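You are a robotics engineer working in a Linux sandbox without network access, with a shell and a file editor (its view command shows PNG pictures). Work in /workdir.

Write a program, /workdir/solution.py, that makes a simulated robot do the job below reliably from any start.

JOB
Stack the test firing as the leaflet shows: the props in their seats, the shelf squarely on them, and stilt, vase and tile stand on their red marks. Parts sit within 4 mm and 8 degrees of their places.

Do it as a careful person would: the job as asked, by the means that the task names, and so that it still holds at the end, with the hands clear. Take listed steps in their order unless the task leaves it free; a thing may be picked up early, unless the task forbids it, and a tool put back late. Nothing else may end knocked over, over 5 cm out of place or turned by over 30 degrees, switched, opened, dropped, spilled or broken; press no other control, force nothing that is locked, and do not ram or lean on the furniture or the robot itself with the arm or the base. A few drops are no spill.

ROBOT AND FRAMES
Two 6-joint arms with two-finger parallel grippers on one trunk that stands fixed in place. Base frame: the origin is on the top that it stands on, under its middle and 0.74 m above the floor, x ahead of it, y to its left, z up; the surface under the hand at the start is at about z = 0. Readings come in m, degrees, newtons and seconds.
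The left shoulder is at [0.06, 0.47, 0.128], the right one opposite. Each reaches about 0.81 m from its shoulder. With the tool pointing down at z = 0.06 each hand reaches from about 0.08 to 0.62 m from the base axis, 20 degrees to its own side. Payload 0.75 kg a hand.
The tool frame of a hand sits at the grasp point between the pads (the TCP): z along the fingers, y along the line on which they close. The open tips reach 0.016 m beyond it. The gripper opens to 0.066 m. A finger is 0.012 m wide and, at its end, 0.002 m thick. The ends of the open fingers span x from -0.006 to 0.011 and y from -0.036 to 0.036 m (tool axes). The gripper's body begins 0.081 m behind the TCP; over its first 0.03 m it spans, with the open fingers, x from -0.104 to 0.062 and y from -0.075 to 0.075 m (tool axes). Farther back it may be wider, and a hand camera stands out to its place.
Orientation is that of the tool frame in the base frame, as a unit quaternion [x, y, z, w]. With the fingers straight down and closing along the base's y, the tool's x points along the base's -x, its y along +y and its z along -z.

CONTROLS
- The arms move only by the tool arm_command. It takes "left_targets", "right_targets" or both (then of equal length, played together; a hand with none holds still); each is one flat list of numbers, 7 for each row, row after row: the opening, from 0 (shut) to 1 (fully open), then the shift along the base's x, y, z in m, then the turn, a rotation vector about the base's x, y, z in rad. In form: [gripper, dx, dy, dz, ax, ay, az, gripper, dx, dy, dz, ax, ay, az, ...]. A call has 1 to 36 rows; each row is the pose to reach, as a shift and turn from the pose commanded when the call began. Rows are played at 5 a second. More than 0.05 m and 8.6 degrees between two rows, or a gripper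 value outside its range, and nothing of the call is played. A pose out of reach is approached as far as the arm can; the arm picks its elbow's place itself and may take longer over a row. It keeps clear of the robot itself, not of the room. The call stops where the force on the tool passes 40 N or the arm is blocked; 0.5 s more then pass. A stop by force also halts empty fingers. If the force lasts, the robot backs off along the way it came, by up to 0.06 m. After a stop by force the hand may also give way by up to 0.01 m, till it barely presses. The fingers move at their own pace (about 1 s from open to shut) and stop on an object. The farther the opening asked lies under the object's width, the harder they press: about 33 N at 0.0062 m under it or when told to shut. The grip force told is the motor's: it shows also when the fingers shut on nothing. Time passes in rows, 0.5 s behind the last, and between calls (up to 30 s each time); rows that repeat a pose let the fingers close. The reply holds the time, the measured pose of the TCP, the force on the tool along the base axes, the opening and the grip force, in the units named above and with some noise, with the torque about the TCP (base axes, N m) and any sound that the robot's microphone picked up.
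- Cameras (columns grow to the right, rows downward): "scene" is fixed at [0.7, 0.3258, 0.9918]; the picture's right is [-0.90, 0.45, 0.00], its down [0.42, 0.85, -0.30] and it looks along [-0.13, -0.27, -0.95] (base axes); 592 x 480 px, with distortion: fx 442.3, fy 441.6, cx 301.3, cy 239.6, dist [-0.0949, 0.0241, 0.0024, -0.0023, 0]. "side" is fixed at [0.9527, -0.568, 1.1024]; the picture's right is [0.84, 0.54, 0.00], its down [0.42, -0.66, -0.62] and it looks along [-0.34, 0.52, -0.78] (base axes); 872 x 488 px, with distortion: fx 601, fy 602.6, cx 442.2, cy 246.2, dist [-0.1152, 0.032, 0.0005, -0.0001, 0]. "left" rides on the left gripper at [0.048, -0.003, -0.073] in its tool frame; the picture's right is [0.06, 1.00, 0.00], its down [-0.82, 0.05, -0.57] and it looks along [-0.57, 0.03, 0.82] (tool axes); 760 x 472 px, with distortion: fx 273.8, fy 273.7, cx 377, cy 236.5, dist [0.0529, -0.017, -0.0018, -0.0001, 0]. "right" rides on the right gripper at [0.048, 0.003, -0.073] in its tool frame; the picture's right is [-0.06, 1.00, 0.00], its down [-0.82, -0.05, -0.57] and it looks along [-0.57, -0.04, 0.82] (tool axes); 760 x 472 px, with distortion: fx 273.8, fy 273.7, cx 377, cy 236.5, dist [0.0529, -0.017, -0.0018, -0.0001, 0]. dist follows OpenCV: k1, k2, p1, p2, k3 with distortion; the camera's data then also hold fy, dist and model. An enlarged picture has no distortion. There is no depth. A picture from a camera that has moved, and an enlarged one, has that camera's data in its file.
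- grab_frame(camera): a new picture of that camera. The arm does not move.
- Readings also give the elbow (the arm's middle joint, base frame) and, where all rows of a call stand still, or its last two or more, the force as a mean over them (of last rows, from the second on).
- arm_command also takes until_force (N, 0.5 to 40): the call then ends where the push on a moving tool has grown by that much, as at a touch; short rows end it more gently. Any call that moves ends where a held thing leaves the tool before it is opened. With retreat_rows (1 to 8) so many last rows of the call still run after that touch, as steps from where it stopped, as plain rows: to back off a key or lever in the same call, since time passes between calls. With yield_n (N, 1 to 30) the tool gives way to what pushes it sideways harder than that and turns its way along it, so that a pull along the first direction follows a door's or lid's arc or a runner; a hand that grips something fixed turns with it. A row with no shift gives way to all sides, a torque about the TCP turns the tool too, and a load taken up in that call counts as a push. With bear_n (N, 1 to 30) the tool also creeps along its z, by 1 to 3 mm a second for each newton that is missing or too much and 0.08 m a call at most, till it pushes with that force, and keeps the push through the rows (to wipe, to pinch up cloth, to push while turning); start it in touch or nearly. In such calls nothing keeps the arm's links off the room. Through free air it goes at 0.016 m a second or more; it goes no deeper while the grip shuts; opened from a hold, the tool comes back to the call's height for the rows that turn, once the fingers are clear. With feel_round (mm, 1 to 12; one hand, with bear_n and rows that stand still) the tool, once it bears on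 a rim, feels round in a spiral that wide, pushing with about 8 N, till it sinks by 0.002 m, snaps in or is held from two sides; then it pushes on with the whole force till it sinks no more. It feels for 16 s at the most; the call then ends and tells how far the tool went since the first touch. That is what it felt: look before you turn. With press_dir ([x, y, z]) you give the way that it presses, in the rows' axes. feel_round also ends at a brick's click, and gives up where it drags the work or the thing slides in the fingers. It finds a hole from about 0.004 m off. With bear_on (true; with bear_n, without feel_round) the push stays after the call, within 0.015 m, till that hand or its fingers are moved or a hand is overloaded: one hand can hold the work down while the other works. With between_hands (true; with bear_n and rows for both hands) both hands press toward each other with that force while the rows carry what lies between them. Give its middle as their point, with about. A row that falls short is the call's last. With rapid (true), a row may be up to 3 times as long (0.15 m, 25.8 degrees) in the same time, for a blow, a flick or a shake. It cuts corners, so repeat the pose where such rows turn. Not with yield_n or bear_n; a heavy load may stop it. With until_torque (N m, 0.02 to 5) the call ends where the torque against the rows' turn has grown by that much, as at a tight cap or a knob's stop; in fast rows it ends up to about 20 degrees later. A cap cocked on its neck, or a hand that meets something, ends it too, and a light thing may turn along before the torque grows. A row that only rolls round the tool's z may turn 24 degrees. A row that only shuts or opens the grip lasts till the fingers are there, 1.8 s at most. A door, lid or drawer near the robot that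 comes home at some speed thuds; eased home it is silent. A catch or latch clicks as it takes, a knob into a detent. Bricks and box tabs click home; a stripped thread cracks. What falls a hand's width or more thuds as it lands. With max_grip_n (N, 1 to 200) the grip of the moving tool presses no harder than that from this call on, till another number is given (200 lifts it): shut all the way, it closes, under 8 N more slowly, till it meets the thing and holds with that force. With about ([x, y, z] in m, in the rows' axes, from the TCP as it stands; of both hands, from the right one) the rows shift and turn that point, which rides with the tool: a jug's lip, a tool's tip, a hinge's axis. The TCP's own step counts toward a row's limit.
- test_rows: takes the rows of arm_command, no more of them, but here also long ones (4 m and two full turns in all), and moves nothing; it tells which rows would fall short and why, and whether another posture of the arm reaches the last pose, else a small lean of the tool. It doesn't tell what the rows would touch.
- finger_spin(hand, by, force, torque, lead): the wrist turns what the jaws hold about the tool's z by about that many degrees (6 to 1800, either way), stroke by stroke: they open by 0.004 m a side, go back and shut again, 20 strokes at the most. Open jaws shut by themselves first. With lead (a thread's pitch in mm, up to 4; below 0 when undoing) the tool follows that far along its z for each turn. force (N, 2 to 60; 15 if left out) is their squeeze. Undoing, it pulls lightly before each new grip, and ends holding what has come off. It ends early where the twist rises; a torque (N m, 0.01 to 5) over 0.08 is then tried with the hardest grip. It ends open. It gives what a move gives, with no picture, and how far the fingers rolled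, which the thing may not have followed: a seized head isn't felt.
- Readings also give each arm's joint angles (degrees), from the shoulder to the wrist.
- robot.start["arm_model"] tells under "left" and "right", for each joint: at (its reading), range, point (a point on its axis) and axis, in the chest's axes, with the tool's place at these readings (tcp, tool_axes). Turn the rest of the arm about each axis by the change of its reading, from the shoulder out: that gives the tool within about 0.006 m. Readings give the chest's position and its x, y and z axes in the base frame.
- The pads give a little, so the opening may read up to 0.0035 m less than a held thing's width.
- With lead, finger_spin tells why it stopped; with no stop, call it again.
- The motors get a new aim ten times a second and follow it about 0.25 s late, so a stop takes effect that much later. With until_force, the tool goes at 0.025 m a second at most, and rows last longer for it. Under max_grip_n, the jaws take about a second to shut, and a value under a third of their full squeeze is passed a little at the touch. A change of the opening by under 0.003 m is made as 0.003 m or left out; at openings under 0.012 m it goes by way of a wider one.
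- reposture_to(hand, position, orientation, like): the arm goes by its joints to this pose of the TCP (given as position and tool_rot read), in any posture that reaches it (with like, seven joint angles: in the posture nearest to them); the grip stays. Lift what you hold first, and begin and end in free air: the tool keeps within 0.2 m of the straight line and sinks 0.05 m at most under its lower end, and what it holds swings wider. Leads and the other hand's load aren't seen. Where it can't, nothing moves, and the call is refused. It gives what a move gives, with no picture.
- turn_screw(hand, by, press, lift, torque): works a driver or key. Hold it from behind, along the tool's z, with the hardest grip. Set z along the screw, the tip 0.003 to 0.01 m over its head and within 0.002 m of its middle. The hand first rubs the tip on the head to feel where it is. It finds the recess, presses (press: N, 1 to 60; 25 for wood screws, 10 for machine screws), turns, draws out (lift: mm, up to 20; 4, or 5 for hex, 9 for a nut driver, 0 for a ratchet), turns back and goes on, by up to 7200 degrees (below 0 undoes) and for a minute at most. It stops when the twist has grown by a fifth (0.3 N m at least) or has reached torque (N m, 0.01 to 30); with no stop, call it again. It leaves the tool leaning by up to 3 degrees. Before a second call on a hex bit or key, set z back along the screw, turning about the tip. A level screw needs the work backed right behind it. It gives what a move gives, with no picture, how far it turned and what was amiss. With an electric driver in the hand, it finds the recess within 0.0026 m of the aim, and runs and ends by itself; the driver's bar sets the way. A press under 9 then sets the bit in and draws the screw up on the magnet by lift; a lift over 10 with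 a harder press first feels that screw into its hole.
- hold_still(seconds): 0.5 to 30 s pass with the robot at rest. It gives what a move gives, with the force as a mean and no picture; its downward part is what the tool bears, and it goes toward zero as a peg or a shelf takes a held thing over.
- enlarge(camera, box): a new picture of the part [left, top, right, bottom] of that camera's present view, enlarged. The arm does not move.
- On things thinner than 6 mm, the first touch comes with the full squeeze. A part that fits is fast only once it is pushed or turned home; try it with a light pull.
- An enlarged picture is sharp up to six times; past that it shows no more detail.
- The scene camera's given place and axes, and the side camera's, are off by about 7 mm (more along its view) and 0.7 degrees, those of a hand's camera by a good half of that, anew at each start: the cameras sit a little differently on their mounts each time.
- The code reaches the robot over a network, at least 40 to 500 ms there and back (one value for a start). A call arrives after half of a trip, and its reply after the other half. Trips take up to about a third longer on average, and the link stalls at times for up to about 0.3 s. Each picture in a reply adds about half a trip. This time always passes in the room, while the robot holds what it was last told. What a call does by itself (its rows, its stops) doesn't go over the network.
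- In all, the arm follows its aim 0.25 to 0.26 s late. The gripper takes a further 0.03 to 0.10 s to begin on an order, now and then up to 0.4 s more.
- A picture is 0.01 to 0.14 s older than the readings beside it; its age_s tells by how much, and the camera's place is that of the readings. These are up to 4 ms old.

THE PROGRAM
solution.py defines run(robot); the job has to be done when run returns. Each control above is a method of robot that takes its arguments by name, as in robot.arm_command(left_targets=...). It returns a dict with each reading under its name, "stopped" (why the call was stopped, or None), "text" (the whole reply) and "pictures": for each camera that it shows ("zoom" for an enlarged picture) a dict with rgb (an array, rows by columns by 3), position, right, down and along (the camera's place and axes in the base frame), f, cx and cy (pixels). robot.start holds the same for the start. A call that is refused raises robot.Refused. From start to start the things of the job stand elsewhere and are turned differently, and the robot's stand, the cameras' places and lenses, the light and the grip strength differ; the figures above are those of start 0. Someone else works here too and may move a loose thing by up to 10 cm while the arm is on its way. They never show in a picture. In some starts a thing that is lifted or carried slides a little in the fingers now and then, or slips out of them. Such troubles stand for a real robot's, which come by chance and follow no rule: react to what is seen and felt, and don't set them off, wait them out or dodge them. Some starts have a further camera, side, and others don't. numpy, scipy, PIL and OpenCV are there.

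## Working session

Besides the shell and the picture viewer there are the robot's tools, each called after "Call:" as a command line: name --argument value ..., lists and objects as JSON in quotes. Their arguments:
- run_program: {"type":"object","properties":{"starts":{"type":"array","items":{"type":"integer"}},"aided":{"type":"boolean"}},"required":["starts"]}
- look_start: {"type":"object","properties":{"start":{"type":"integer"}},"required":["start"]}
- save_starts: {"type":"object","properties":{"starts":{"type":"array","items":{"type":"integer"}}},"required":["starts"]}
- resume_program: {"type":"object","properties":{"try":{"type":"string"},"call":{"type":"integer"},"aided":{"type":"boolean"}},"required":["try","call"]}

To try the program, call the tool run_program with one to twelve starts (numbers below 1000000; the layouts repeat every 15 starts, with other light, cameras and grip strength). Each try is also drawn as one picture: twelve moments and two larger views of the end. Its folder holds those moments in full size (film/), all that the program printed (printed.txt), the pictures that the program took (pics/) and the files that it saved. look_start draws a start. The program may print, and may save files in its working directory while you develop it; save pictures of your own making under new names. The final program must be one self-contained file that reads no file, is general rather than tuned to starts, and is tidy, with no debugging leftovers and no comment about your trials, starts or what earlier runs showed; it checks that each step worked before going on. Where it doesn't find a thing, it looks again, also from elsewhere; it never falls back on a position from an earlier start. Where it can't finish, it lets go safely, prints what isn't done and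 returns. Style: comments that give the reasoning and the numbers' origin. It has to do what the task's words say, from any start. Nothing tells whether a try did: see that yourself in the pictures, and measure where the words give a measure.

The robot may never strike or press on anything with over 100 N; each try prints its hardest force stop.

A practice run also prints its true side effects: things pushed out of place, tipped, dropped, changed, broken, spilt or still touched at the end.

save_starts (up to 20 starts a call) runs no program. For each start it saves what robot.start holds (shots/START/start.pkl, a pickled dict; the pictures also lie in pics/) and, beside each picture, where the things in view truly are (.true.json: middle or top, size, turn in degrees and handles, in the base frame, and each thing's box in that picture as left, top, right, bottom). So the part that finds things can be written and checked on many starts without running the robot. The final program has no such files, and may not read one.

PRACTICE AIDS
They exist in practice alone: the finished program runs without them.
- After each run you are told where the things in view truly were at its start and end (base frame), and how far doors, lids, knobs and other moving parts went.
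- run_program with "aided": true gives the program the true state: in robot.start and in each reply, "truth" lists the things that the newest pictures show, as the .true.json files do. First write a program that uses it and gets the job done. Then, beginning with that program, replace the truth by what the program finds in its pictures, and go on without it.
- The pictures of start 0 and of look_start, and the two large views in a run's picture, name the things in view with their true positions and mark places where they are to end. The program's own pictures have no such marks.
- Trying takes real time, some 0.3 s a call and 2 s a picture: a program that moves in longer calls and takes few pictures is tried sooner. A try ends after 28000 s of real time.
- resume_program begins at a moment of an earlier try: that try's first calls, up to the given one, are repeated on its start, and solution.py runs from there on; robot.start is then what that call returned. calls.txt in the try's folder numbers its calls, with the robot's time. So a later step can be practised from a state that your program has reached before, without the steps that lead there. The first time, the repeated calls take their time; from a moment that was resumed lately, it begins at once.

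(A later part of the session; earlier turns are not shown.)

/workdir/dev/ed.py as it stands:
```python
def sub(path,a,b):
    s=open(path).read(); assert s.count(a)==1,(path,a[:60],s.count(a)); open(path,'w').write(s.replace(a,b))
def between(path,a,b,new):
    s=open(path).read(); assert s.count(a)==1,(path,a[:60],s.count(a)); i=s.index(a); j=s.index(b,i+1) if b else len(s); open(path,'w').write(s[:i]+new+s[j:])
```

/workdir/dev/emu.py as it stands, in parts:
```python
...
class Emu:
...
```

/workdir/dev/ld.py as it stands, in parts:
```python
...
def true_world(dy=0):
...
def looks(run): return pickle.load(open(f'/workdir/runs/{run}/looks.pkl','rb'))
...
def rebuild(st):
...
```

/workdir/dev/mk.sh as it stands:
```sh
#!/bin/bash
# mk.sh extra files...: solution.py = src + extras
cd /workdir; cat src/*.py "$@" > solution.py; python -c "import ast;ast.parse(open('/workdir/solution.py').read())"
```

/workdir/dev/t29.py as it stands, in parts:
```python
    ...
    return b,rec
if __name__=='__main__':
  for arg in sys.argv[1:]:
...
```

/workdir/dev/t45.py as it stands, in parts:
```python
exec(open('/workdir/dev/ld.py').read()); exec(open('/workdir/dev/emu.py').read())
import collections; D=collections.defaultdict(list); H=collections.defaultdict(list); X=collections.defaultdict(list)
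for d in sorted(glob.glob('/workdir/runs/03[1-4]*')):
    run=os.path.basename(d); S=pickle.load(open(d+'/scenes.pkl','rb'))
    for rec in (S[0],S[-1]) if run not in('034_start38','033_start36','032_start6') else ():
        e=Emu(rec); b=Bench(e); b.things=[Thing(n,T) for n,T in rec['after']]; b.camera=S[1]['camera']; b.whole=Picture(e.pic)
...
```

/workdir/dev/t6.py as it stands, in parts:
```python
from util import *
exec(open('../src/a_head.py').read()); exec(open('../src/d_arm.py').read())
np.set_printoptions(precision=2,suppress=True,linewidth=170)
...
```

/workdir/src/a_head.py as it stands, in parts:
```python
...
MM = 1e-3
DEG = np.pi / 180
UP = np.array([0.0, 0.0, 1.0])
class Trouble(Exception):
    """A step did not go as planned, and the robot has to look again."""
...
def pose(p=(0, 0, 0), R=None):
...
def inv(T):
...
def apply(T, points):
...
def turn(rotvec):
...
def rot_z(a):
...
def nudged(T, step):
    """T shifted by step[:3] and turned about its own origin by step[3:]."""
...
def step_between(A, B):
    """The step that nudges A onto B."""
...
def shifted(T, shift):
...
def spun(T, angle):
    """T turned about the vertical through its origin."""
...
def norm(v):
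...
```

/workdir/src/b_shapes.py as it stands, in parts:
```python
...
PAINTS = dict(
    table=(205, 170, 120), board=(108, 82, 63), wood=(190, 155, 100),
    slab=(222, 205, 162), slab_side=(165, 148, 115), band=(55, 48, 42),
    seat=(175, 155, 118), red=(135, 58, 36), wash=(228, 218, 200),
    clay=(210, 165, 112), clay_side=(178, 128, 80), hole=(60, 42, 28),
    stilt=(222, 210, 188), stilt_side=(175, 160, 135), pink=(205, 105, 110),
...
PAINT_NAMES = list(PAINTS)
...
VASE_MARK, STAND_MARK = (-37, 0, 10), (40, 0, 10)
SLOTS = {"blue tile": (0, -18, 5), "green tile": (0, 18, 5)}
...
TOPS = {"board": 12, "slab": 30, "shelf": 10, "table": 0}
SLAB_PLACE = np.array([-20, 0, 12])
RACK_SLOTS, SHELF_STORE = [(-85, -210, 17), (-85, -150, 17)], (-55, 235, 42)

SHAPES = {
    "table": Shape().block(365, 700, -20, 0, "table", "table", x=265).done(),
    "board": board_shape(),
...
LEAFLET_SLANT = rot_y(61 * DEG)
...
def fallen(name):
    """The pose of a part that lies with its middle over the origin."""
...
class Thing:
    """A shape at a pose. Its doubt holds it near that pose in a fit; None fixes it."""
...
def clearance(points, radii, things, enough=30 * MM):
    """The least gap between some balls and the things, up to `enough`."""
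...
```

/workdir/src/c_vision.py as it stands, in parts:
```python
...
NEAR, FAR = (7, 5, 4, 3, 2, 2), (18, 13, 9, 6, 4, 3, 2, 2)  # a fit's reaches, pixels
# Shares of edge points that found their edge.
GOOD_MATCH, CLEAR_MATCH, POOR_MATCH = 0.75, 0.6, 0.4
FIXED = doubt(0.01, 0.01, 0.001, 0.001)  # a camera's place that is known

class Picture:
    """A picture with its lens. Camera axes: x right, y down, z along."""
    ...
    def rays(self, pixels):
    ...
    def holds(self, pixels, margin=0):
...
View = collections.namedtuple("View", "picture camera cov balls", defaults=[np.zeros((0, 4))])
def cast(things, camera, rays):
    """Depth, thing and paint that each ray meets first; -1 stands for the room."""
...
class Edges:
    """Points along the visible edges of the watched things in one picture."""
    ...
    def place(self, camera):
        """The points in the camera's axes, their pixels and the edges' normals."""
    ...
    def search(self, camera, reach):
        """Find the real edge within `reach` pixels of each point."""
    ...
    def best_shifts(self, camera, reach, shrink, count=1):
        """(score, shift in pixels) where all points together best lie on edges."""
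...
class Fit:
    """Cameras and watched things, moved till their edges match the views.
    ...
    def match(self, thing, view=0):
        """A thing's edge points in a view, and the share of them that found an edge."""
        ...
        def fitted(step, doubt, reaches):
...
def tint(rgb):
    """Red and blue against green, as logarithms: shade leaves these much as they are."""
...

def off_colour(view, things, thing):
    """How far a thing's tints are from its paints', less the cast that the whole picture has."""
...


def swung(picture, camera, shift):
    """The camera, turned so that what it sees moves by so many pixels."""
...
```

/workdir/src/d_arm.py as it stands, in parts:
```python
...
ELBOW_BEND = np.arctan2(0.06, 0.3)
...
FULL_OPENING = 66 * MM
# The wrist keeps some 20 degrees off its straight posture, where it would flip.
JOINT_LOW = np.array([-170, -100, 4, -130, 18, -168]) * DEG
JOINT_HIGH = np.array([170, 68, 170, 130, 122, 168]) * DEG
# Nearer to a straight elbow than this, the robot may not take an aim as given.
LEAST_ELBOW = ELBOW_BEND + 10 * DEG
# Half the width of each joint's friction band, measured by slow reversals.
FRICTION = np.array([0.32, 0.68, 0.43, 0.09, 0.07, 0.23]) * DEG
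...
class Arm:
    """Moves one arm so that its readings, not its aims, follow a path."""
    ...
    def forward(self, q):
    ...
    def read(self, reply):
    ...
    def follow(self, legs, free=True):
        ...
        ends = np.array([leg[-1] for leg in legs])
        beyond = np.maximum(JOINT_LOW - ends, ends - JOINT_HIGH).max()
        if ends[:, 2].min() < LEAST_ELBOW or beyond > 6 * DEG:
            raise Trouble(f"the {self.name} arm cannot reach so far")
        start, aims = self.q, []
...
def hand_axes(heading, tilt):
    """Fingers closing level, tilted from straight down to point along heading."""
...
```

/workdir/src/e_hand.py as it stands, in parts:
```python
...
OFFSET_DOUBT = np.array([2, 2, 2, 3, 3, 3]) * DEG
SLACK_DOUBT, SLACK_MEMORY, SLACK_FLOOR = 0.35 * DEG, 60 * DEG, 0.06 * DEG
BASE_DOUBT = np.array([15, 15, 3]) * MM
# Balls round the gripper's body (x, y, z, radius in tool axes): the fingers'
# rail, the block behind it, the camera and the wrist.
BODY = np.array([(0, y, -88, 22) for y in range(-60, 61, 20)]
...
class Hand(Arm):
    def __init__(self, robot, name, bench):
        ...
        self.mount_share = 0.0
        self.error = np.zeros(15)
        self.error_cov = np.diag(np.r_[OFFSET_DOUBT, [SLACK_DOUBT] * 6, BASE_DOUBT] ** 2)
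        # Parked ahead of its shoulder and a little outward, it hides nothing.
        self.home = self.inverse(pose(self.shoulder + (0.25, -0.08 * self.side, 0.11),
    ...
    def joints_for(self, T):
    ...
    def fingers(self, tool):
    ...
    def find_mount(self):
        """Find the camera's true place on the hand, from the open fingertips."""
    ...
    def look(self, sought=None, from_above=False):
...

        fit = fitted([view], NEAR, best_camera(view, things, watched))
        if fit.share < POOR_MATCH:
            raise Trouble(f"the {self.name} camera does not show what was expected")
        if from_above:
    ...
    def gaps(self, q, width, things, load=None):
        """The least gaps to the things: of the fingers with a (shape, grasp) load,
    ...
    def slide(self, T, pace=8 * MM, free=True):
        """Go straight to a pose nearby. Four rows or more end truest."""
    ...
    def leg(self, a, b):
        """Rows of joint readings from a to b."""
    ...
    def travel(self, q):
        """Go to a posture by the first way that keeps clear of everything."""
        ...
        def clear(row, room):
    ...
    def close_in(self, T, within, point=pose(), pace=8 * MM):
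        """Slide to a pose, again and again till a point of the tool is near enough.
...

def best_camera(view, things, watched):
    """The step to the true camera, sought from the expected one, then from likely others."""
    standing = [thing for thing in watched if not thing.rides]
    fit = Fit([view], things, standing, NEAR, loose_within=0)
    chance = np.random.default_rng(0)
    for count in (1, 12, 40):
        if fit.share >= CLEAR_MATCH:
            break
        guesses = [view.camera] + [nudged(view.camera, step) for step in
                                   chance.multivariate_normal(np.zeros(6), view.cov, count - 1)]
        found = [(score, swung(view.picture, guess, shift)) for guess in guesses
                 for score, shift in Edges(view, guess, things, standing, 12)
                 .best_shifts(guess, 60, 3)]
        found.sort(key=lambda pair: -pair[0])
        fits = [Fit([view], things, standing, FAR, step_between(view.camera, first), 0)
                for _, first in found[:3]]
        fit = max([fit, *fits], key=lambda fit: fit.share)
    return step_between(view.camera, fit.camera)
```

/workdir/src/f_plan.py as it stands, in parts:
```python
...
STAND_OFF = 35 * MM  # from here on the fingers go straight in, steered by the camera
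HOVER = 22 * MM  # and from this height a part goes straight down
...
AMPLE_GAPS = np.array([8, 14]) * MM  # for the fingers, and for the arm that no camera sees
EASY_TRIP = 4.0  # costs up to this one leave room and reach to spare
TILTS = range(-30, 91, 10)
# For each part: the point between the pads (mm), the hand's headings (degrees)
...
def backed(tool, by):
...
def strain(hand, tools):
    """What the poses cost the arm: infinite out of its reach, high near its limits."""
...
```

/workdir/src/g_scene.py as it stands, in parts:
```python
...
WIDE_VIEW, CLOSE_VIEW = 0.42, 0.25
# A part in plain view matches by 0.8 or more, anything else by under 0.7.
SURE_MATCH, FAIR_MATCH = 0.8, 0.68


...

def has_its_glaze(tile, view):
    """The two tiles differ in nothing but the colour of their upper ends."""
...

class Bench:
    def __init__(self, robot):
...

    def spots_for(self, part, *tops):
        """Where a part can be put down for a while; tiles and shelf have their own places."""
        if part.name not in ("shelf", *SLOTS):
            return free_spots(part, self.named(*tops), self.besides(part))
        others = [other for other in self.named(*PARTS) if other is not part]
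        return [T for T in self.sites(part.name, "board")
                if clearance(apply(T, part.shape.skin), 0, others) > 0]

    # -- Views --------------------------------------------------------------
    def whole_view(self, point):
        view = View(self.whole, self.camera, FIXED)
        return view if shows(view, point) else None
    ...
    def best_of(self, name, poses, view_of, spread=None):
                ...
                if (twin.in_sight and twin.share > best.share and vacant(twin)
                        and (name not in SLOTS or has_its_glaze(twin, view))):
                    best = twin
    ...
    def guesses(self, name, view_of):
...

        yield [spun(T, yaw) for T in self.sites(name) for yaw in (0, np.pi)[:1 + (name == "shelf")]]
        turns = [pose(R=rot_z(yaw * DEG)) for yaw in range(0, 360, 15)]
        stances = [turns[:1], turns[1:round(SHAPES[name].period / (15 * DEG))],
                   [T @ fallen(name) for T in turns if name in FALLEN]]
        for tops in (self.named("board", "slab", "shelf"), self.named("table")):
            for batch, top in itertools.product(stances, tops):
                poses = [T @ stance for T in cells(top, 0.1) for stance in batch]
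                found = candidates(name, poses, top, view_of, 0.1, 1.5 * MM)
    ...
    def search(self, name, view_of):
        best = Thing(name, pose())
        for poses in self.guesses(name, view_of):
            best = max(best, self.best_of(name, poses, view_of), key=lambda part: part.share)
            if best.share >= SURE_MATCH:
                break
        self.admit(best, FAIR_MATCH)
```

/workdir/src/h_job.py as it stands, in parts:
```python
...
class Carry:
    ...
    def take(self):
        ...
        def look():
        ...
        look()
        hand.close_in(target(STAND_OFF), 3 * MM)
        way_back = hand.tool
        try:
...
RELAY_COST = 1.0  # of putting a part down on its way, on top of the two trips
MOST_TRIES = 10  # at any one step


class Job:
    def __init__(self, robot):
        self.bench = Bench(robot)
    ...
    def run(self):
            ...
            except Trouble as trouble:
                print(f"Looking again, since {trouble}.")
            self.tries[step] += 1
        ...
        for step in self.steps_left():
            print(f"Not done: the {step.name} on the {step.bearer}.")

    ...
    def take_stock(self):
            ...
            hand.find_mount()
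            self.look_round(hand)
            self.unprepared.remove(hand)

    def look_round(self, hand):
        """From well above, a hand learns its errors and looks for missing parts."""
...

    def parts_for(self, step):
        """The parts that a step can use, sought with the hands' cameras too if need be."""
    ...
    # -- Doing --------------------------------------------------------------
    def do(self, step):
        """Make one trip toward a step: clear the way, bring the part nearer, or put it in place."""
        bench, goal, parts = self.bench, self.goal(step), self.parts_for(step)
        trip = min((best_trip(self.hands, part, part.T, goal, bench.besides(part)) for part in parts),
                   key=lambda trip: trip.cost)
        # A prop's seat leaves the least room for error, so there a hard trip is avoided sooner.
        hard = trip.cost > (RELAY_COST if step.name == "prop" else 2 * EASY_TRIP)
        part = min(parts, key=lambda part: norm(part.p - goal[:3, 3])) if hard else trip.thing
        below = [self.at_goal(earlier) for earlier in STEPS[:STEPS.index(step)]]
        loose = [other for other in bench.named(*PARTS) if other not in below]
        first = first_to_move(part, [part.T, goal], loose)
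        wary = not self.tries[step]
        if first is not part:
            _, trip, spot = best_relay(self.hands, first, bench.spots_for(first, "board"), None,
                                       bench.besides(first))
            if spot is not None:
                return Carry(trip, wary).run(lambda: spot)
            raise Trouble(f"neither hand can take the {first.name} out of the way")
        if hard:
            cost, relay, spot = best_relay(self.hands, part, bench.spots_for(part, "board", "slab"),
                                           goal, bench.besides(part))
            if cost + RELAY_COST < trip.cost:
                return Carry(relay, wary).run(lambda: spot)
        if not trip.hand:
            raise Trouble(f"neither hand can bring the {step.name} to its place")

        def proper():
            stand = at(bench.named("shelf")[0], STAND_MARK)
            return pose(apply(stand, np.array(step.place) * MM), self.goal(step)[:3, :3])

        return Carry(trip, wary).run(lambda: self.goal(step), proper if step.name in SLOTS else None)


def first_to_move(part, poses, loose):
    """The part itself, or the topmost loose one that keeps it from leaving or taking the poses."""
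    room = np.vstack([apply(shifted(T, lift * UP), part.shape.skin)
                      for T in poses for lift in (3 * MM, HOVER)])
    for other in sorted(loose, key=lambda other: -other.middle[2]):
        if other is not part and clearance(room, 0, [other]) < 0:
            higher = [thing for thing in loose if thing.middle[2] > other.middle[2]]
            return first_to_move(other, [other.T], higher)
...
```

```bash
cd /workdir && cat > dev/t46.py <<'E'
exec(open('/workdir/dev/ld.py').read()); exec(open('/workdir/dev/emu.py').read())
import collections; D=collections.defaultdict(list)
def sample(v,things,tag):
    u,w=np.meshgrid(np.arange(2,v.picture.size[0],4),np.arange(2,v.picture.size[1],4)); px=np.c_[u.ravel(),w.ravel()]
    _,o,p=cast(things,v.camera,v.picture.rays(px)); rgb=v.picture.rgb[px[:,1],px[:,0]].astype(float)
    ref=p==PAINT_NAMES.index('slab')
    if ref.sum()<100: return
    g=np.array(PAINTS['slab'])/np.median(rgb[ref],0)
    for k,n in enumerate(PAINT_NAMES):
        if (p==k).sum()>=12: D[n,tag].append(np.median(rgb[p==k],0)*g)
for d in sorted(glob.glob('/workdir/runs/03[1-4]*')):
    run=os.path.basename(d); S=pickle.load(open(d+'/scenes.pkl','rb'))
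    if run in('034_start38','033_start36','032_start6'): continue
    for rec in (S[0],S[-1]):
        e=Emu(rec); b=Bench(e); b.things=[Thing(n,T) for n,T in rec['after']]; b.camera=S[1]['camera']; b.whole=Picture(e.pic)
        for y in (-150,0,150): sample(b.wide_view(at(b.named('board')[0],(0,y,12))[:3,3]),b.things,'s')
    for st in looks(run)[4::9]:
        h=rebuild(st)
        try: f=h.look()
        except Trouble: continue
        sample(View(f.views[0].picture,f.camera,FIXED),h.bench.things+h.fingers(h.tool),'h')
for n in PAINT_NAMES:
    print(n,PAINTS[n],*[f"{t} {np.median(D[n,t],0).round()} dt {(np.median(tint(D[n,t]),0)-tint(PAINTS[n])).round(2)} sd {tint(D[n,t]).std(0).round(2)}" for t in 'sh' if len(D[n,t])>2])
E
export OMP_NUM_THREADS=1; python dev/t46.py
```

```text
table (205, 170, 120) s [191. 159. 109.] dt [-0.01 -0.03] sd [0.02 0.02] h [209. 175. 123.] dt [-0.02 -0.  ] sd [0.04 0.04]
board (108, 82, 63) s [114.  88.  63.] dt [-0.04 -0.06] sd [0.03 0.02] h [117.  91.  65.] dt [-0.03 -0.05] sd [0.04 0.02]
wood (190, 155, 100) s [205. 175. 115.] dt [-0.03 -0.  ] sd [0.04 0.04] h [124.  93.  54.] dt [ 0.06 -0.1 ] sd [0.04 0.05]
slab (222, 205, 162) s [222. 205. 162.] dt [0. 0.] sd [0. 0.] h [222. 205. 162.] dt [0. 0.] sd [0. 0.]
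slab_side (165, 148, 115) s [132. 114.  83.] dt [ 0.03 -0.04] sd [0.03 0.04] h [167. 145. 108.] dt [ 0.04 -0.04] sd [0.04 0.05]
band (55, 48, 42) s [64. 46. 23.] dt [ 0.16 -0.37] sd [0.05 0.09] h [67. 49. 32.] dt [ 0.12 -0.22] sd [0.06 0.06]
seat (175, 155, 118) s [183. 165. 125.] dt [-0.01  0.  ] sd [0.02 0.02] h [178. 160. 121.] dt [-0.   -0.01] sd [0.04 0.05]
red (135, 58, 36)
wash (228, 218, 200) s [236. 229. 203.] dt [-0.01 -0.04] sd [0.01 0.01] h [236. 227. 202.] dt [-0.02 -0.03] sd [0.02 0.03]
clay (210, 165, 112) s [195. 170. 125.] dt [-0.08  0.07] sd [0.04 0.05] h [180. 141.  94.] dt [-0.01 -0.01] sd [0.04 0.05]
clay_side (178, 128, 80) s [158. 126.  88.] dt [-0.09  0.07] sd [0.05 0.06] h [167. 127.  77.] dt [-0.05 -0.02] sd [0.03 0.06]
hole (60, 42, 28) s [62. 38. 14.] dt [-0.1   0.01] sd [0.13 0.17] h [54. 31. 15.] dt [ 0.05 -0.1 ] sd [0.09 0.18]
stilt (222, 210, 188) s [225. 216. 189.] dt [-0.01 -0.02] sd [0.01 0.01] h [212. 186. 154.] dt [ 0.02 -0.05] sd [0.07 0.04]
stilt_side (175, 160, 135) s [152. 140. 117.] dt [-0. -0.] sd [0.02 0.02] h [138. 123.  98.] dt [ 0.02 -0.05] sd [0.03 0.03]
pink (205, 105, 110) s [206. 139. 139.] dt [-0.26 -0.06] sd [0.02 0.03] h [182. 115. 108.] dt [-0.19 -0.1 ] sd [0.06 0.05]
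pink_inside (115, 48, 58) s [85. 36. 38.] dt [-0.04 -0.11] sd [0.04 0.03] h [98. 45. 47.] dt [-0.12 -0.13] sd [0.08 0.04]
yellow (205, 165, 35) s [229. 197.  80.] dt [-0.06  0.5 ] sd [0.03 0.07] h [209. 165.  53.] dt [-0.01  0.4 ] sd [0.04 0.11]
brick (175, 78, 44) s [154.  84.  47.] dt [-0.17 -0.01] sd [0.04 0.07] h [139.  68.  34.] dt [-0.08 -0.09] sd [0.11 0.09]
slot (60, 22, 13) s [49. 15.  5.] dt [ 0.07 -0.19] sd [0.15 0.15] h [56. 17.  6.] dt [ 0.09 -0.25] sd [0.11 0.23]
green (95, 155, 95) s [130. 156.  99.] dt [0.26 0.03] sd [0.05 0.05] h [ 98. 136.  84.] dt [ 0.16 -0.02] sd [0.07 0.07]
blue (85, 110, 180) s [108. 117. 159.] dt [ 0.13 -0.17] sd [0.06 0.06] h [ 82.  99. 127.] dt [ 0.11 -0.22] sd [0.07 0.08]
paper (205, 198, 185) s [211. 200. 177.] dt [ 0.02 -0.05] sd [0.03 0.03] h [210. 194. 169.] dt [ 0.02 -0.06] sd [0.04 0.04]
black (25, 22, 20) h [34. 28. 22.] dt [ 0.05 -0.12] sd [0.04 0.05]
room (140, 130, 115)
```

```bash
cd /workdir && python - <<'E'
import sys; sys.path.insert(0,'dev')
from ed import *
between('src/b_shapes.py','# Typical RGB','PAINT_NAMES =','''# Typical RGB of each surface. Only its change across an edge and its tint against
# the rest of the picture are used, so the light and a colour cast matter little.
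PAINTS = dict(
    table=(205, 170, 120), board=(108, 83, 61), wood=(190, 155, 100),
    slab=(222, 205, 162), slab_side=(165, 148, 115), band=(55, 48, 42),
    seat=(175, 155, 118), red=(135, 58, 36), wash=(228, 218, 200),
    clay=(205, 168, 116), clay_side=(174, 133, 85), hole=(60, 42, 28),
    stilt=(222, 210, 188), stilt_side=(175, 160, 135), pink=(198, 122, 119),
    pink_inside=(108, 49, 52), yellow=(210, 170, 62), brick=(165, 83, 44),
    slot=(60, 22, 13), green=(112, 152, 94), blue=(95, 112, 152),
    paper=(205, 198, 185), black=(25, 22, 20), room=(140, 130, 115))
''')
E
export OMP_NUM_THREADS=1; python dev/t45.py
```

```text
scene vase 30 [0.14 0.17 0.21 0.26]
scene prop 48 [0.04 0.06 0.09 0.09]
scene shelf 30 [0.02 0.03 0.05 0.06]
scene bowl 16 [0.07 0.09 0.11 0.13]
scene green tile 30 [0.08 0.12 0.18 0.19]
scene blue tile 30 [0.08 0.12 0.17 0.19]
scene stand 30 [0.07 0.1  0.24 0.26]
scene stilt 16 [0.02 0.03 0.04 0.05]
hand shelf 89 [0.01 0.04 0.07 0.1 ]
hand bowl 97 [0.04 0.09 0.13 0.17]
hand stilt 40 [0.02 0.03 0.05 0.07]
hand blue tile 13 [0.06 0.07 0.1  0.14]
hand stand 32 [0.05 0.08 0.11 0.11]
hand prop 64 [0.02 0.05 0.11 0.37]
hand vase 1 [0.19 0.19 0.19 0.19]
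hand green tile 7 [0.09 0.11 0.11 0.12]
wrong green on blue 30 [0.69 0.74 0.78 0.8 ]
wrong prop on stand 15 [0.35 0.39 0.41 0.42]
```

```bash
cd /workdir && python - <<'E'
import sys; sys.path.insert(0,'dev')
from ed import *
C='src/c_vision.py'
between(C,'def off_colour','def swung','''def has_its_colour(view, things, thing):
    """Whether a thing shows the tints of its paints, given the cast of the whole picture.

    Tints were measured to vary by up to 0.1 for pale paints and 0.26 for strong ones.
    """
    picture, things = view.picture, things + [thing]
    corners = picture.pixels(apply(inv(view.camera) @ thing.T, thing.shape.points))
    grid = np.array(list(itertools.product(np.arange(0.025, 1, 0.05), repeat=2)))
    pixels = np.r_[corners.min(0) + grid * np.ptp(corners, axis=0), grid * picture.size]
    pixels = np.rint(pixels[picture.holds(pixels)]).astype(int)
    _, owner, paint = cast(things, view.camera, picture.rays(pixels))
    paints = np.array(list(PAINTS.values()))[paint]
    errors = tint(picture.rgb[pixels[:, 1], pixels[:, 0]]) - tint(paints)
    allowed = 0.2 + 0.25 * norm(tint(paints) - tint(PAINTS["slab"]))
    lit = (owner >= 0) & (paints.max(1) > 100)
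    own, rest = lit & (owner == len(things) - 1), lit & (owner < len(things) - 1)
    if not (own.any() and rest.any()):
        return False
    return np.mean((norm(errors - np.median(errors[rest], 0)) < allowed)[own]) > 0.5


''')
G='src/g_scene.py'
between(G,'def has_its_glaze','class Bench','')
sub(G,'''(name not in SLOTS or has_its_glaze(twin, view))''','''(name not in PARTS or has_its_colour(view, self.things, twin))''')
sub(G,'''        yield [spun(T, yaw) for T in self.sites(name) for yaw in (0, np.pi)[:1 + (name == "shelf")]]
        turns = [pose(R=rot_z(yaw * DEG)) for yaw in range(0, 360, 15)]
''','''        turns = [pose(R=rot_z(yaw * DEG)) for yaw in range(0, 360, 15)]
        yield self.sites(name)
        if name == "shelf":  # nothing keeps it in the middle of its rests or props
            poses = [T @ stance for T in self.sites(name) for stance in turns[:12]]
            yield candidates(name, poses, self.named("board")[0], view_of, 0.1, 3 * MM)[:4]
''')
sub(G,'''        for poses in self.guesses(name, view_of):
''','''        for poses in self.guesses(name, view_of):
            if name == "shelf":  # only its marks tell its ends apart
                poses = [spun(T, yaw) for T in poses for yaw in (0, np.pi)]
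''')
between(G,'    def spots_for','    # -- Views','''    def spots_for(self, part, *tops):
        """Where a part can be put down for a while; tiles and shelf have their own places."""
        if part.name not in ("shelf", *SLOTS):
            return free_spots(part, self.named(*tops), self.besides(part))
        others = [other for other in self.named("leaflet", *PARTS) if other is not part]
        shifts = SHELF_PLAY if part.name == "shelf" else [(0, 0, 0)]
        spots = [T @ pose(np.array(shift) * MM) for T in self.sites(part.name, "board")
                 for shift in shifts]
        return [T for T in spots if clearance(apply(T, part.shape.skin), 0, others) > 3 * MM]

''')
sub('src/b_shapes.py','''RACK_SLOTS, SHELF_STORE = [(-85, -210, 17), (-85, -150, 17)], (-55, 235, 42)
''','''RACK_SLOTS, SHELF_STORE = [(-85, -210, 17), (-85, -150, 17)], (-55, 235, 42)
# Shifts from its store that leave the shelf well borne by both rests.
SHELF_PLAY = list(itertools.product((0, -20, -40, 20), (0, -16, 16), [0]))
''')

D='src/d_arm.py'
sub(D,'''# The wrist keeps some 20 degrees off its straight posture, where it would flip.
JOINT_LOW = np.array([-170, -100, 4, -130, 18, -168]) * DEG
JOINT_HIGH = np.array([170, 68, 170, 130, 122, 168]) * DEG
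# Nearer to a straight elbow than this, the robot may not take an aim as given.
LEAST_ELBOW = ELBOW_BEND + 10 * DEG
''','''# Elbow and wrist keep 16 and 18 degrees off their straight postures, where the robot
# would not take an aim as given. Plans stay in these limits, and moves within 6 degrees.
JOINT_LOW = np.array([-170, -100, 27.3, -130, 18, -168]) * DEG
JOINT_HIGH = np.array([170, 68, 170, 130, 122, 168]) * DEG
''')
sub(D,'''        beyond = np.maximum(JOINT_LOW - ends, ends - JOINT_HIGH).max()
        if ends[:, 2].min() < LEAST_ELBOW or beyond > 6 * DEG:
''','''        if np.maximum(JOINT_LOW - ends, ends - JOINT_HIGH).max() > 6 * DEG:
''')

H='src/e_hand.py'
sub(H,'''BASE_DOUBT = np.array([15, 15, 3]) * MM
''','''BASE_DOUBT = np.array([15, 15, 3]) * MM
FIRST_DOUBT = np.diag(np.r_[OFFSET_DOUBT, [SLACK_DOUBT] * 6, BASE_DOUBT] ** 2)
''')
sub(H,'''        self.error = np.zeros(15)
        self.error_cov = np.diag(np.r_[OFFSET_DOUBT, [SLACK_DOUBT] * 6, BASE_DOUBT] ** 2)
''','''        self.error, self.error_cov = np.zeros(15), FIRST_DOUBT.copy()
''')
sub(H,'''        fit = fitted([view], NEAR, best_camera(view, things, watched))
        if fit.share < POOR_MATCH:
''','''        found = best_camera(view, things, watched)
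        if found.share < GOOD_MATCH:
            # An earlier picture may have misled the hand, which then is too sure of itself.
            wider = self.error_cov + FIRST_DOUBT / 4
            anew = best_camera(view._replace(cov=J @ wider @ J.T), things, watched)
            if anew.share > found.share + 0.08:
                self.error_cov, view, found = wider, anew.views[0], anew
        fit = fitted([view], NEAR, step_between(camera, found.camera))
        if fit.share < POOR_MATCH:
''')
between(H,'def best_camera',None,'''def best_camera(view, things, watched):
    """Fit the camera to the standing things: from its expected pose, then from likely others.

    Where the pose is in doubt by millimetres, some edges may match their neighbours'.
    So the search then goes on till nearly all of them match.
    """
    standing = [thing for thing in watched if not thing.rides]
    enough = SURE_MATCH + 0.05 if np.trace(view.cov[:3, :3]) > (10 * MM) ** 2 else GOOD_MATCH
    fit = Fit([view], things, standing, NEAR, loose_within=0)
    chance = np.random.default_rng(0)
    for count in (1, 12, 40):
        if fit.share >= enough:
            break
        guesses = [view.camera] + [nudged(view.camera, step) for step in
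                                   chance.multivariate_normal(np.zeros(6), view.cov, count - 1)]
        found = [(score, swung(view.picture, guess, shift)) for guess in guesses
                 for score, shift in Edges(view, guess, things, standing, 12)
                 .best_shifts(guess, 90, 3)]
        found.sort(key=lambda pair: -pair[0])
        fits = [Fit([view], things, standing, FAR, step_between(view.camera, first), 0)
                for _, first in found[:4]]
        fit = max([fit, *fits], key=lambda fit: fit.share)
    return fit


''')
sub(C,'''GOOD_MATCH, CLEAR_MATCH, POOR_MATCH = 0.75, 0.6, 0.4
''','''SURE_MATCH, GOOD_MATCH, FAIR_MATCH, CLEAR_MATCH, POOR_MATCH = 0.8, 0.75, 0.68, 0.6, 0.5
''')
sub(G,'''# A part in plain view matches by 0.8 or more, anything else by under 0.7.
SURE_MATCH, FAIR_MATCH = 0.8, 0.68
''','')
sub(C,'''# Shares of edge points that found their edge.
''','''# Shares of edge points that found their edge. A thing in plain view has 0.8 or more.
''')

F='src/f_plan.py'
s=open(F).read().rstrip()+'''


def lookout(hand, point, things):
    """A posture with room all round that looks at a point, the picture's width along y."""
    x, y, _ = point - hand.shoulder
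    for back, tilt in itertools.product((0.22, 0.26, 0.3), (20, 30, 10, 40, 0, -10)):
        lean = turn(np.array([y, -x, 0]) / np.hypot(x, y) * tilt * DEG)
        tool = backed(pose(point, lean @ hand_axes(0, 0)), back)
        q = hand.joints_for(tool)
        if strain(hand, [tool]) == 0 and hand.gaps(q, FULL_OPENING, things).min() > 29 * MM:
            return q
    return None


'''
open(F,'w').write(s)

J='src/h_job.py'
sub(J,'''            self.look_round(hand)
            self.unprepared.remove(hand)
''','''            self.look_round(hand, FIRST_SIGHTS)
            self.unprepared.remove(hand)
''')
between(J,'    def look_round','    def parts_for','''    def look_round(self, hand, sights):
        """From well above, a hand learns its errors and looks for missing parts."""
        bench = self.bench
        for x, y in sights:
            point = at(bench.named("board")[0], (x, -hand.side * y, TOPS["board"]))[:3, 3]
            q = lookout(hand, point, bench.things)
            if q is None:
                continue
            hand.travel(q)
            if hand.mount_share < CLEAR_MATCH:
                hand.find_mount()
            fit = hand.look()
            view = View(fit.views[0].picture, fit.camera, FIXED)
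            for name in bench.missing:
                bench.search(name, lambda point: view if shows(view, point) else None)
        hand.travel(hand.home)

''')
sub(J,'''                self.look_round(hand)
            parts''','''                self.look_round(hand, MORE_SIGHTS)
            parts''')
sub(J,'''MOST_TRIES = 10  # at any one step
''','''MOST_TRIES = 10  # at any one step
# Points on the board to look at (mm; y toward the hand's own side).
FIRST_SIGHTS = [(-10, 40), (10, 170), (40, 100)]
MORE_SIGHTS = [(-70, 250), (70, 250), (70, 60), (-70, 60)]
''')
sub(J,'''        hand.close_in(target(STAND_OFF), 3 * MM)
''','''        if strain(hand, [target(0), shifted(target(0), HOVER * UP)]) == np.inf:
            raise Trouble(f"the {thing.name} is farther off than the {hand.name} arm reckoned")
        hand.close_in(target(STAND_OFF), 3 * MM)
''')
E
sed -n 1,200p dev/t10.py | head -30; ls shots | tr '\n' ' '
```

```text
exec(open('/workdir/dev/ld.py').read())
class R: start=_start
class B: pass
LF=pickle.load(open('/workdir/dev/leaflets.pkl','rb'))
def leaflet(cx,cy,yaw): return Thing('leaflet',pose((cx,cy,0),rot_z(yaw*DEG))@pose((0.0965,0,0),LEAFLET_SLANT))
hands=[Hand(R,n,B) for n in('left','right')]
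def show(tr,t,start,goal,others):
    s=''
    for at,sp in ((start,tr.take),(goal,tr.put)):
        T=at@sp@tr.grip.T; q=tr.hand.joints_for(T)
        s+=f' | hd {np.degrees(np.arctan2(-T[0,1],T[1,1])):.0f} sp {tr.hand.span(T):.3f} gaps {(tr.hand.gaps(q,tr.grip.opening,others)/MM).round()}'
    print(t.name,tr.hand.name,round(tr.cost,1),'tilt',round(np.degrees(np.arctan2(-tr.grip.T[2,0],-tr.grip.T[2,2]))),'w',round(tr.grip.width/MM),s)
for st in map(int,sys.argv[1:]):
    W=true_world(-0.1*(st==10))+[leaflet(*LF[st])]; N={t.name:t for t in W}; props=[t for t in W if t.name=='prop']
    print('---',st)
    for t,b,o in [(N['stilt'],'slab',STILT_MARK),(N['bowl'],'stilt',BOWL_REST),(props[2],'slab',SEATS[2]),(props[1],'slab',SEATS[0]),(props[0],'slab',SEATS[1]),(N['shelf'],'slab',SHELF_REST),(N['vase'],'shelf',VASE_MARK),(N['stand'],'shelf',STAND_MARK),(N['green tile'],'stand',SLOTS['green tile']),(N['blue tile'],'stand',SLOTS['blue tile'])]:
        goal=N[b].T@pose(np.array(o)*MM); t0=time.process_time()
        others=[x for x in W if x is not t]
        tr=best_trip(hands,t,t.T,goal,others)
        if tr.hand: show(tr,t,t.T,goal,others)
        else: print(t.name,'NONE',round(time.process_time()-t0,1))
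        if t.name=='prop' and tr.cost>1:
            c,first,spot=best_relay(hands,t,goal,others); print('  relay',round(c,1),spot[:3,3],round(time.process_time()-t0,1))
            show(first,t,t.T,spot,others); show(best_trip(hands,t,spot,goal,others),t,spot,goal,others)
        t.T=goal
0 1 10 11 12 13 14 2 3 4 5 6 7 8 9 
```

```bash
cd /workdir && python - <<'E'
import sys; sys.path.insert(0,'dev')
from ed import *
J='src/h_job.py'
between(J,'    def do(self, step):','def first_to_move','''    def do(self, step):
        """Make one trip toward a step: clear the way, bring the part nearer, or put it in place."""
        bench, hands, goal, parts = self.bench, self.hands, self.goal(step), self.parts_for(step)
        trips = [best_trip(hands, part, part.T, goal, bench.besides(part)) for part in parts]
        trip, spot = min(trips, key=lambda trip: trip.cost), None
        cost, part = trip.cost, trip.thing
        # A prop's seat leaves the least room for error, so there a hard trip is avoided sooner.
        if cost > (RELAY_COST if step.name == "prop" else HARD_TRIP):
            for near in sorted(parts, key=lambda part: norm(part.p - goal[:3, 3])):
                if cost > HARD_TRIP or part is trips[0].thing or trip in trips:
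                    relay = best_relay(hands, near, bench.spots_for(near, "board", "slab"), goal,
                                       bench.besides(near))
                    if not part or relay[0] + RELAY_COST < cost:
                        (cost, trip, spot), part = relay, near
        below = [self.at_goal(earlier) for earlier in STEPS[:STEPS.index(step)]]
        loose = [other for other in bench.named(*PARTS) if other not in below]
        first = first_to_move(part, [part.T, goal], loose)
        if first is part and cost > HARD_TRIP:
            first = self.crowding(part, goal, loose)
        if first is not part:
            _, trip, spot = best_relay(hands, first, self.spots_aside(first, [part.T, goal]), None,
                                       bench.besides(first))
        if not (trip and trip.hand):
            raise Trouble(f"neither hand can move the {first.name} as needed")

        def proper():
            stand = at(bench.named("shelf")[0], STAND_MARK)
            return pose(apply(stand, np.array(step.place) * MM), self.goal(step)[:3, :3])

        carry = Carry(trip, wary=not self.tries[step])
        if spot is not None:
            carry.run(lambda: spot)
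        else:
            carry.run(lambda: self.goal(step), proper if step.name in SLOTS else None)

    def crowding(self, part, goal, loose):
        """The loose neighbour that leaves the hand too little room; if none does, the part."""
        def cost(T, *without):
            others = [other for other in self.bench.besides(part) if other not in without]
            return best_trip(self.hands, part, T, T, others).cost

        for T in (part.T, goal):
            now, skin = cost(T), apply(T, part.shape.skin)
            gaps = {other: clearance(skin, 0, [other], 80 * MM) for other in loose}
            for other in sorted(gaps, key=gaps.get) if now > EASY_TRIP else []:
                if (other is not part and gaps[other] < 80 * MM
                        and self.spots_aside(other, [part.T, goal])
                        and cost(T, other) + 2 * RELAY_COST < now):
                    return other
        return part

    def spots_aside(self, part, poses):
        """The spots that take a part farthest from some poses; 11 cm are enough."""
        def away(T):
            return min(0.11, *(norm(T[:2, 3] - other[:2, 3]) for other in poses))

        spots = self.bench.spots_for(part, "board")
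        least = max([away(part.T) + 5 * MM] + [away(T) - 10 * MM for T in spots])
        return [T for T in spots if away(T) >= least]


''')
sub('src/f_plan.py','''EASY_TRIP = 4.0  # costs up to this one leave room and reach to spare
''','''EASY_TRIP, HARD_TRIP = 4.0, 8.0  # costs with room and reach to spare, and with little of them
''')
E
cat > dev/mc.py <<'E'
# symbolic runs: one part is moved or laid down at random, and the job is planned to its end
exec(open('/workdir/dev/ld.py').read())
LF=pickle.load(open('/workdir/dev/leaflets.pkl','rb'))
def leaflet(cx,cy,yaw): return Thing('leaflet',pose((cx,cy,0),rot_z(yaw*DEG))@pose((0.0965,0,0),LEAFLET_SLANT))
class R:
    start=_start
    class Refused(Exception): pass
def follow(s,legs,free=True):
    ends=np.array([leg[-1] for leg in legs])
    if np.maximum(JOINT_LOW-ends,ends-JOINT_HIGH).max()>6*DEG: raise Trouble('cannot reach')
    s.told=s.forward(ends[-1])
Arm.follow=follow; Arm.press=lambda s,by:None; Arm.settle_aim=lambda s:None; Arm.sink_till_touch=lambda s:None
CUR=[None]
def setf(s,w): s.width=w if w>0 else CUR[0].grip.width-1*MM
Arm.set_fingers=setf; Hand.find_mount=lambda s:None; Bench.survey=lambda s:None; Job.look_round=lambda s,h,x:None
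def look(s,*a,**k):
    for t in s.bench.things: t.points,t.share=100,1.
Hand.look=look
def td(c,goal,depth): c.hand.slide(c.over(goal,0))
Carry.touch_down=td
_r=Carry.run; LOG=[]
def r(c,*a):
    CUR[0]=c; LOG.append(f"{c.thing.name[:5]}{c.hand.name[0].upper()}{np.degrees(np.arctan2(-c.grip.T[2,0],-c.grip.T[2,2])):.0f}:{c.trip.cost:.0f}"); _r(c,*a)
Carry.run=r
def print(*a,_p=print,**k):
    if a and str(a[0]).startswith(('Looking','Not done')): LOG.append('!'+a[0].replace('Looking again, since ','')[:44]) if not a[0].startswith('Not') else None
    else: _p(*a,**k,flush=True)
MOST_TRIES=5
def world(st):
    W=true_world(-0.1*(st==10))+[leaflet(*LF[st])]; W[0].T=pose(); return W
def free(t,T,W,gap=2*MM):
    sk=apply(T,t.shape.skin); sk=sk[sk[:,2]>T[2,3]-0.03]; sk=sk[sk[:,2]>0.0145+0.03*(T[2,3]>0.04)]
    m=apply(inv(W[1].T)@T,t.shape.middle)
    return abs(m[0])<0.125 and abs(m[1])<0.325 and clearance(sk,0,[x for x in W if x is not t])>gap
def upto(job,n):
    W=job.bench.things; props=job.bench.named('prop')[::-1]
    for s in STEPS[:n]: (props.pop(0) if s.name=='prop' else job.bench.named(s.name)[0]).T=job.goal(s)
def case(seed,mode,names):
    rng=np.random.default_rng(seed); st=int(rng.integers(15)); job=Job(R); W=job.bench.things=world(st); job.unprepared=[]
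    for h in job.hands: h.told=h.forward(h.home)
    ks=[k for k,s in enumerate(STEPS) if s.name in names]; k=ks[rng.integers(len(ks))]; upto(job,k)
    t=[p for p in job.bench.named(STEPS[k].name) if p not in [job.at_goal(s) for s in STEPS]][-1]; p0=t.p.copy(); goal=job.goal(STEPS[k])
    while True:
        if mode=='move':
            a=rng.uniform(0,2*np.pi); d=rng.uniform(0.03,0.1); T=pose((p0[0]+d*np.cos(a),p0[1]+d*np.sin(a),0.012),rot_z(rng.uniform(-.5,.5)))
        else:
            xy=p0[:2]+(goal[:2,3]-p0[:2])*rng.uniform(0,0.7)+rng.normal(0,0.03,2)
            T=pose((*xy,0.012),rot_z(rng.uniform(0,2*np.pi)))@(fallen(t.name) if mode=='fall' else pose())
        if free(t,T,W): break
    t.T=T; LOG.clear(); t0=time.process_time()
    stop=k+1
    global STEPS_ALL
    sl=job.steps_left
    if not os.environ.get('FULL'): job.steps_left=lambda:[s for s in sl() if STEPS.index(s)<stop]
    job.run(); left=job.steps_left()
    out=[x for i,x in enumerate(LOG) if i==0 or x!=LOG[i-1]]
    print('FAIL' if left else 'ok  ',seed,'L%d'%st,t.name,(apply(inv(W[1].T),t.middle)[:2]/MM).round(),round(np.degrees(np.arctan2(*(T[1::-1,2] if mode=='fall' else T[1::-1,0])))),' '.join(out),'%.0fs'%(time.process_time()-t0))
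    return job
if __name__=='__main__' and len(sys.argv)>3:
    a,b=map(int,sys.argv[3].split('-'))
    for seed in range(a,b): case(seed,sys.argv[1],sys.argv[2].replace('_',' ').split(','))
E
export OMP_NUM_THREADS=1; (timeout 500 python dev/mc.py move stilt 20-40 > /tmp/a.txt 2>&1 &); timeout 500 python dev/mc.py move stilt 0-20; sleep 20; cat /tmp/a.txt
```

```text
ok   0 L12 stilt [-2.  0.] -28 stiltL0:2 3s
ok   1 L7 stilt [-2. -0.] 26 stiltL0:3 3s
ok   2 L12 stilt [-2. -0.] -4 stiltL0:2 3s
ok   3 L12 stilt [-2.  0.] -4 stiltL0:2 3s
ok   4 L10 stilt [-2.  0.] 17 stiltL20:5 2s
ok   5 L10 stilt [-2. -0.] -12 stiltL20:4 2s
ok   6 L6 stilt [-2.  0.] -7 stiltL0:2 3s
ok   7 L14 stilt [-2. -0.] -2 stiltL-10:4 3s
ok   8 L10 stilt [-2. -0.] -4 stiltL20:4 2s
ok   9 L6 stilt [-2. -0.] -4 stiltL0:2 3s
ok   10 L11 stilt [-2.  0.] 11 stiltL0:2 3s
ok   11 L2 stilt [-2.  0.] -27 shelfL0:0 stiltL0:2 6s
ok   12 L9 stilt [-2.  0.] 10 stiltL0:2 3s
ok   13 L13 stilt [-2.  0.] 18 stiltL0:2 2s
ok   14 L2 stilt [-2. -0.] 21 stiltL0:2 2s
ok   15 L13 stilt [-2.  0.] -26 stiltL0:3 2s
ok   16 L8 stilt [-2.  0.] -9 stiltL-10:3 2s
ok   17 L11 stilt [-2. -0.] -8 stiltL0:2 2s
ok   18 L13 stilt [-2.  0.] -24 stiltL0:2 2s
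ok   19 L8 stilt [-2.  0.] 24 stiltL-10:3 2s
ok   20 L13 stilt [-2. -0.] 1 stiltL0:2 1s
ok   21 L4 stilt [-2.  0.] 26 stiltL0:2 2s
ok   22 L11 stilt [-2. -0.] 9 stiltL0:2 2s
ok   23 L0 stilt [-2.  0.] -22 stiltL0:2 2s
ok   24 L5 stilt [-2. -0.] 0 shelfL0:0 stiltL0:2 4s
ok   25 L7 stilt [-2.  0.] -16 stiltL0:2 2s
ok   26 L12 stilt [-2.  0.] 12 stiltL0:2 1s
ok   27 L0 stilt [-2.  0.] -10 stiltL0:2 2s
ok   28 L9 stilt [-2. -0.] -9 stiltL0:2 1s
FAIL 29 L14 stilt [ 19. 157.] -13 !neither hand can move the shelf as needed. 7s
ok   30 L1 stilt [-2. -0.] 5 stiltL0:3 2s
ok   31 L8 stilt [-2. -0.] -26 stiltL-10:3 2s
ok   32 L13 stilt [-2.  0.] -10 stiltL0:2 2s
ok   33 L13 stilt [-2.  0.] 15 stiltL0:2 2s
ok   34 L0 stilt [-2. -0.] 9 stiltL0:3 2s
ok   35 L1 stilt [-2. -0.] -3 stiltL0:3 2s
ok   36 L5 stilt [-2. -0.] -6 shelfL0:0 stiltL0:2 28s
ok   37 L2 stilt [-2.  0.] 12 stiltL0:2 2s
ok   38 L3 stilt [-2. -0.] 19 stiltL0:2 1s
ok   39 L14 stilt [-2. -0.] -11 stiltL-10:4 2s
```

```bash
cd /workdir && python - <<'E'
import sys; sys.path.insert(0,'dev')
from ed import *
J='src/h_job.py'
between(J,'        trips = [best_trip(hands, part','        below = [','''        trip = min((best_trip(hands, part, part.T, goal, bench.besides(part)) for part in parts),
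                   key=lambda trip: trip.cost)
        cost, part, spot = trip.cost, trip.thing, None
        # A prop's seat leaves the least room for error, so there a hard trip is avoided sooner.
        hard = RELAY_COST if step.name == "prop" else HARD_TRIP
        for near in sorted(parts, key=lambda part: norm(part.p - goal[:3, 3])):
            if cost > hard:
                spots, hard = bench.spots_for(near, "board", "slab"), HARD_TRIP
                relay = best_relay(hands, near, spots, goal, bench.besides(near))
                if not part or relay[0] + RELAY_COST < cost:
                    (cost, trip, spot), part = relay, near
''')
sub(J,'''        """The spots that take a part farthest from some poses; 11 cm are enough."""
        def away(T):
            return min(0.11, *(norm(T[:2, 3] - other[:2, 3]) for other in poses))
''','''        """The spots that take a part farthest from some poses; a hand's width is enough."""
        def away(T):
            return min(part.shape.radius + 0.08, *(norm((T - other)[:2, 3]) for other in poses))
''')
sub('dev/mc.py',"    t.T=T; LOG","    t.T=T; m0=t.middle; LOG")
sub('dev/mc.py',"apply(inv(W[1].T),t.middle)[:2]/MM","apply(inv(W[1].T),m0)[:2]/MM")
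E
cat > dev/mc.sh <<'E'
#!/bin/bash
# mc.sh mode names from n : two processes; prints failures and a count
export OMP_NUM_THREADS=1; cd /workdir; h=$(( $3 + $4/2 )); e=$(( $3 + $4 ))
timeout ${TO:-540} python dev/mc.py $1 $2 $3-$h > /tmp/mc_a.txt 2>&1 & timeout ${TO:-540} python dev/mc.py $1 $2 $h-$e > /tmp/mc_b.txt 2>&1; wait
cat /tmp/mc_a.txt /tmp/mc_b.txt > /tmp/mc.txt; echo "$1 $2: ok $(grep -c ^ok /tmp/mc.txt) of $(wc -l < /tmp/mc.txt)"; grep -E "${SHOW:-^[^o]|!}" /tmp/mc.txt | cut -c1-200
E
chmod +x dev/mc.sh; SHOW='^[^o]|!|shelf|bowl' dev/mc.sh move stilt 20 120
```

```text
move stilt: ok 120 of 120
ok   24 L5 stilt [ 27. 199.] 0 shelfL0:0 stiltL0:2 5s
ok   29 L14 stilt [ 19. 157.] -13 shelfL0:0 stiltL-10:4 5s
ok   36 L5 stilt [ 11. 215.] -6 shelfL0:0 stiltL0:2 26s
ok   45 L13 stilt [  3. 145.] 18 shelfL0:0 stiltL0:2 4s
ok   68 L7 stilt [ 13. 148.] -18 shelfL0:0 stiltL0:2 4s
ok   69 L0 stilt [ -4. 145.] 13 shelfL0:0 stiltL0:2 3s
ok   71 L14 stilt [  3. 146.] 8 shelfL0:0 stiltL-10:4 3s
ok   74 L2 stilt [  8. 150.] 10 shelfL0:0 stiltL0:2 3s
ok   75 L9 stilt [ 10. 205.] -27 shelfL0:0 stiltL0:2 32s
ok   81 L0 stilt [ 24. 182.] -2 shelfL0:0 stiltL0:2 3s
ok   84 L9 stilt [ 10. 198.] 19 shelfL0:0 stiltL0:2 29s
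ok   85 L10 stilt [ 24. 171.] -1 shelfL0:0 stiltL20:4 3s
ok   86 L14 stilt [ 27. 223.] 26 shelfL0:0 stiltL-10:4 3s
ok   91 L11 stilt [ 17. 170.] -17 shelfL0:0 stiltL0:2 3s
ok   96 L12 stilt [  9. 144.] -23 shelfL0:0 stiltL0:2 3s
ok   97 L2 stilt [ 25. 187.] 27 shelfL0:0 stiltL0:2 3s
ok   102 L6 stilt [ -7. 137.] 28 shelfL0:0 stiltL0:2 3s
ok   107 L1 stilt [ 20. 169.] 13 shelfL0:0 stiltL0:3 6s
ok   110 L8 stilt [  5. 154.] 0 shelfL0:0 stiltL-10:3 4s
ok   116 L3 stilt [ 13. 157.] -11 shelfL0:0 stiltL0:2 3s
ok   125 L6 stilt [ 28. 162.] -18 shelfL0:0 stiltL0:2 5s
ok   128 L10 stilt [ 26. 171.] -6 shelfL0:0 stiltL20:4 3s
ok   134 L11 stilt [ 17. 158.] 16 shelfL0:0 stiltL0:2 4s
ok   137 L7 stilt [ 23. 173.] 4 shelfL0:0 stiltL0:2 4s
```

```bash
cd /workdir && TO=280 dev/mc.sh move bowl,vase,stand 0 70; TO=280 dev/mc.sh move prop 0 30
```

```text
move bowl,vase,stand: ok 70 of 70
move prop: ok 30 of 30
```

```bash
cd /workdir && SHOW=. TO=560 dev/mc.sh fall prop,vase,blue_tile,green_tile 0 24
```

```text
fall prop,vase,blue_tile,green_tile: ok 11 of 24
ok   0 L12 vase [ -48. -232.] -67 vaseR60:3 2s
FAIL 1 L7 vase [ -51. -136.] 112 !neither hand can move the vase as needed. 44s
ok   2 L12 prop [  31. -258.] -144 propR30:0 1s
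ok   3 L12 prop [  87. -149.] 34 propR-10:0 propL-10:0 15s
FAIL 4 L10 blue tile [ -49. -131.] 126 !neither hand can move the blue tile as neede 17s
ok   5 L10 green tile [ -46. -189.] 5 greenR70:6 greenR40:1 2s
FAIL 6 L6 vase [ -47. -178.] 19 !neither hand can move the vase as needed. 44s
FAIL 7 L14 vase [-60. -72.] -73 !neither hand can move the vase as needed. 46s
ok   8 L10 prop [  49. -156.] 67 propR-10:0 1s
FAIL 9 L6 blue tile [  13. -155.] 177 !neither hand can move the blue tile as neede 13s
FAIL 10 L11 blue tile [ -42. -143.] 94 !neither hand can move the blue tile as neede 11s
ok   11 L2 prop [ 100. -105.] 53 propR-10:0 propL-10:0 10s
ok   12 L9 prop [  21. -138.] 169 propR30:0 1s
FAIL 13 L13 blue tile [ -32. -124.] -174 !neither hand can move the blue tile as neede 15s
FAIL 14 L2 green tile [  37. -145.] -127 !neither hand can move the green tile as need 8s
FAIL 15 L13 green tile [ -45. -192.] 94 !neither hand can move the green tile as need 10s
FAIL 16 L8 vase [ -35. -172.] -136 !neither hand can move the vase as needed. 45s
FAIL 17 L11 blue tile [ -19. -135.] -29 !neither hand can move the blue tile as neede 17s
ok   18 L13 prop [  74. -211.] -11 propR90:8 12s
ok   19 L8 prop [  57. -163.] 112 propR90:8 11s
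ok   20 L13 prop [  70. -148.] 147 propR30:0 1s
FAIL 21 L4 green tile [ -23. -147.] 80 !neither hand can move the green tile as need 8s
ok   22 L11 prop [  37. -281.] 165 propR80:4 12s
FAIL 23 L0 green tile [ -40. -177.] -125 !neither hand can move the green tile as need 7s
```

```bash
cd /workdir && dev/mk.sh dev/truth.py dev/trace.py
```

```text
(no output)
```

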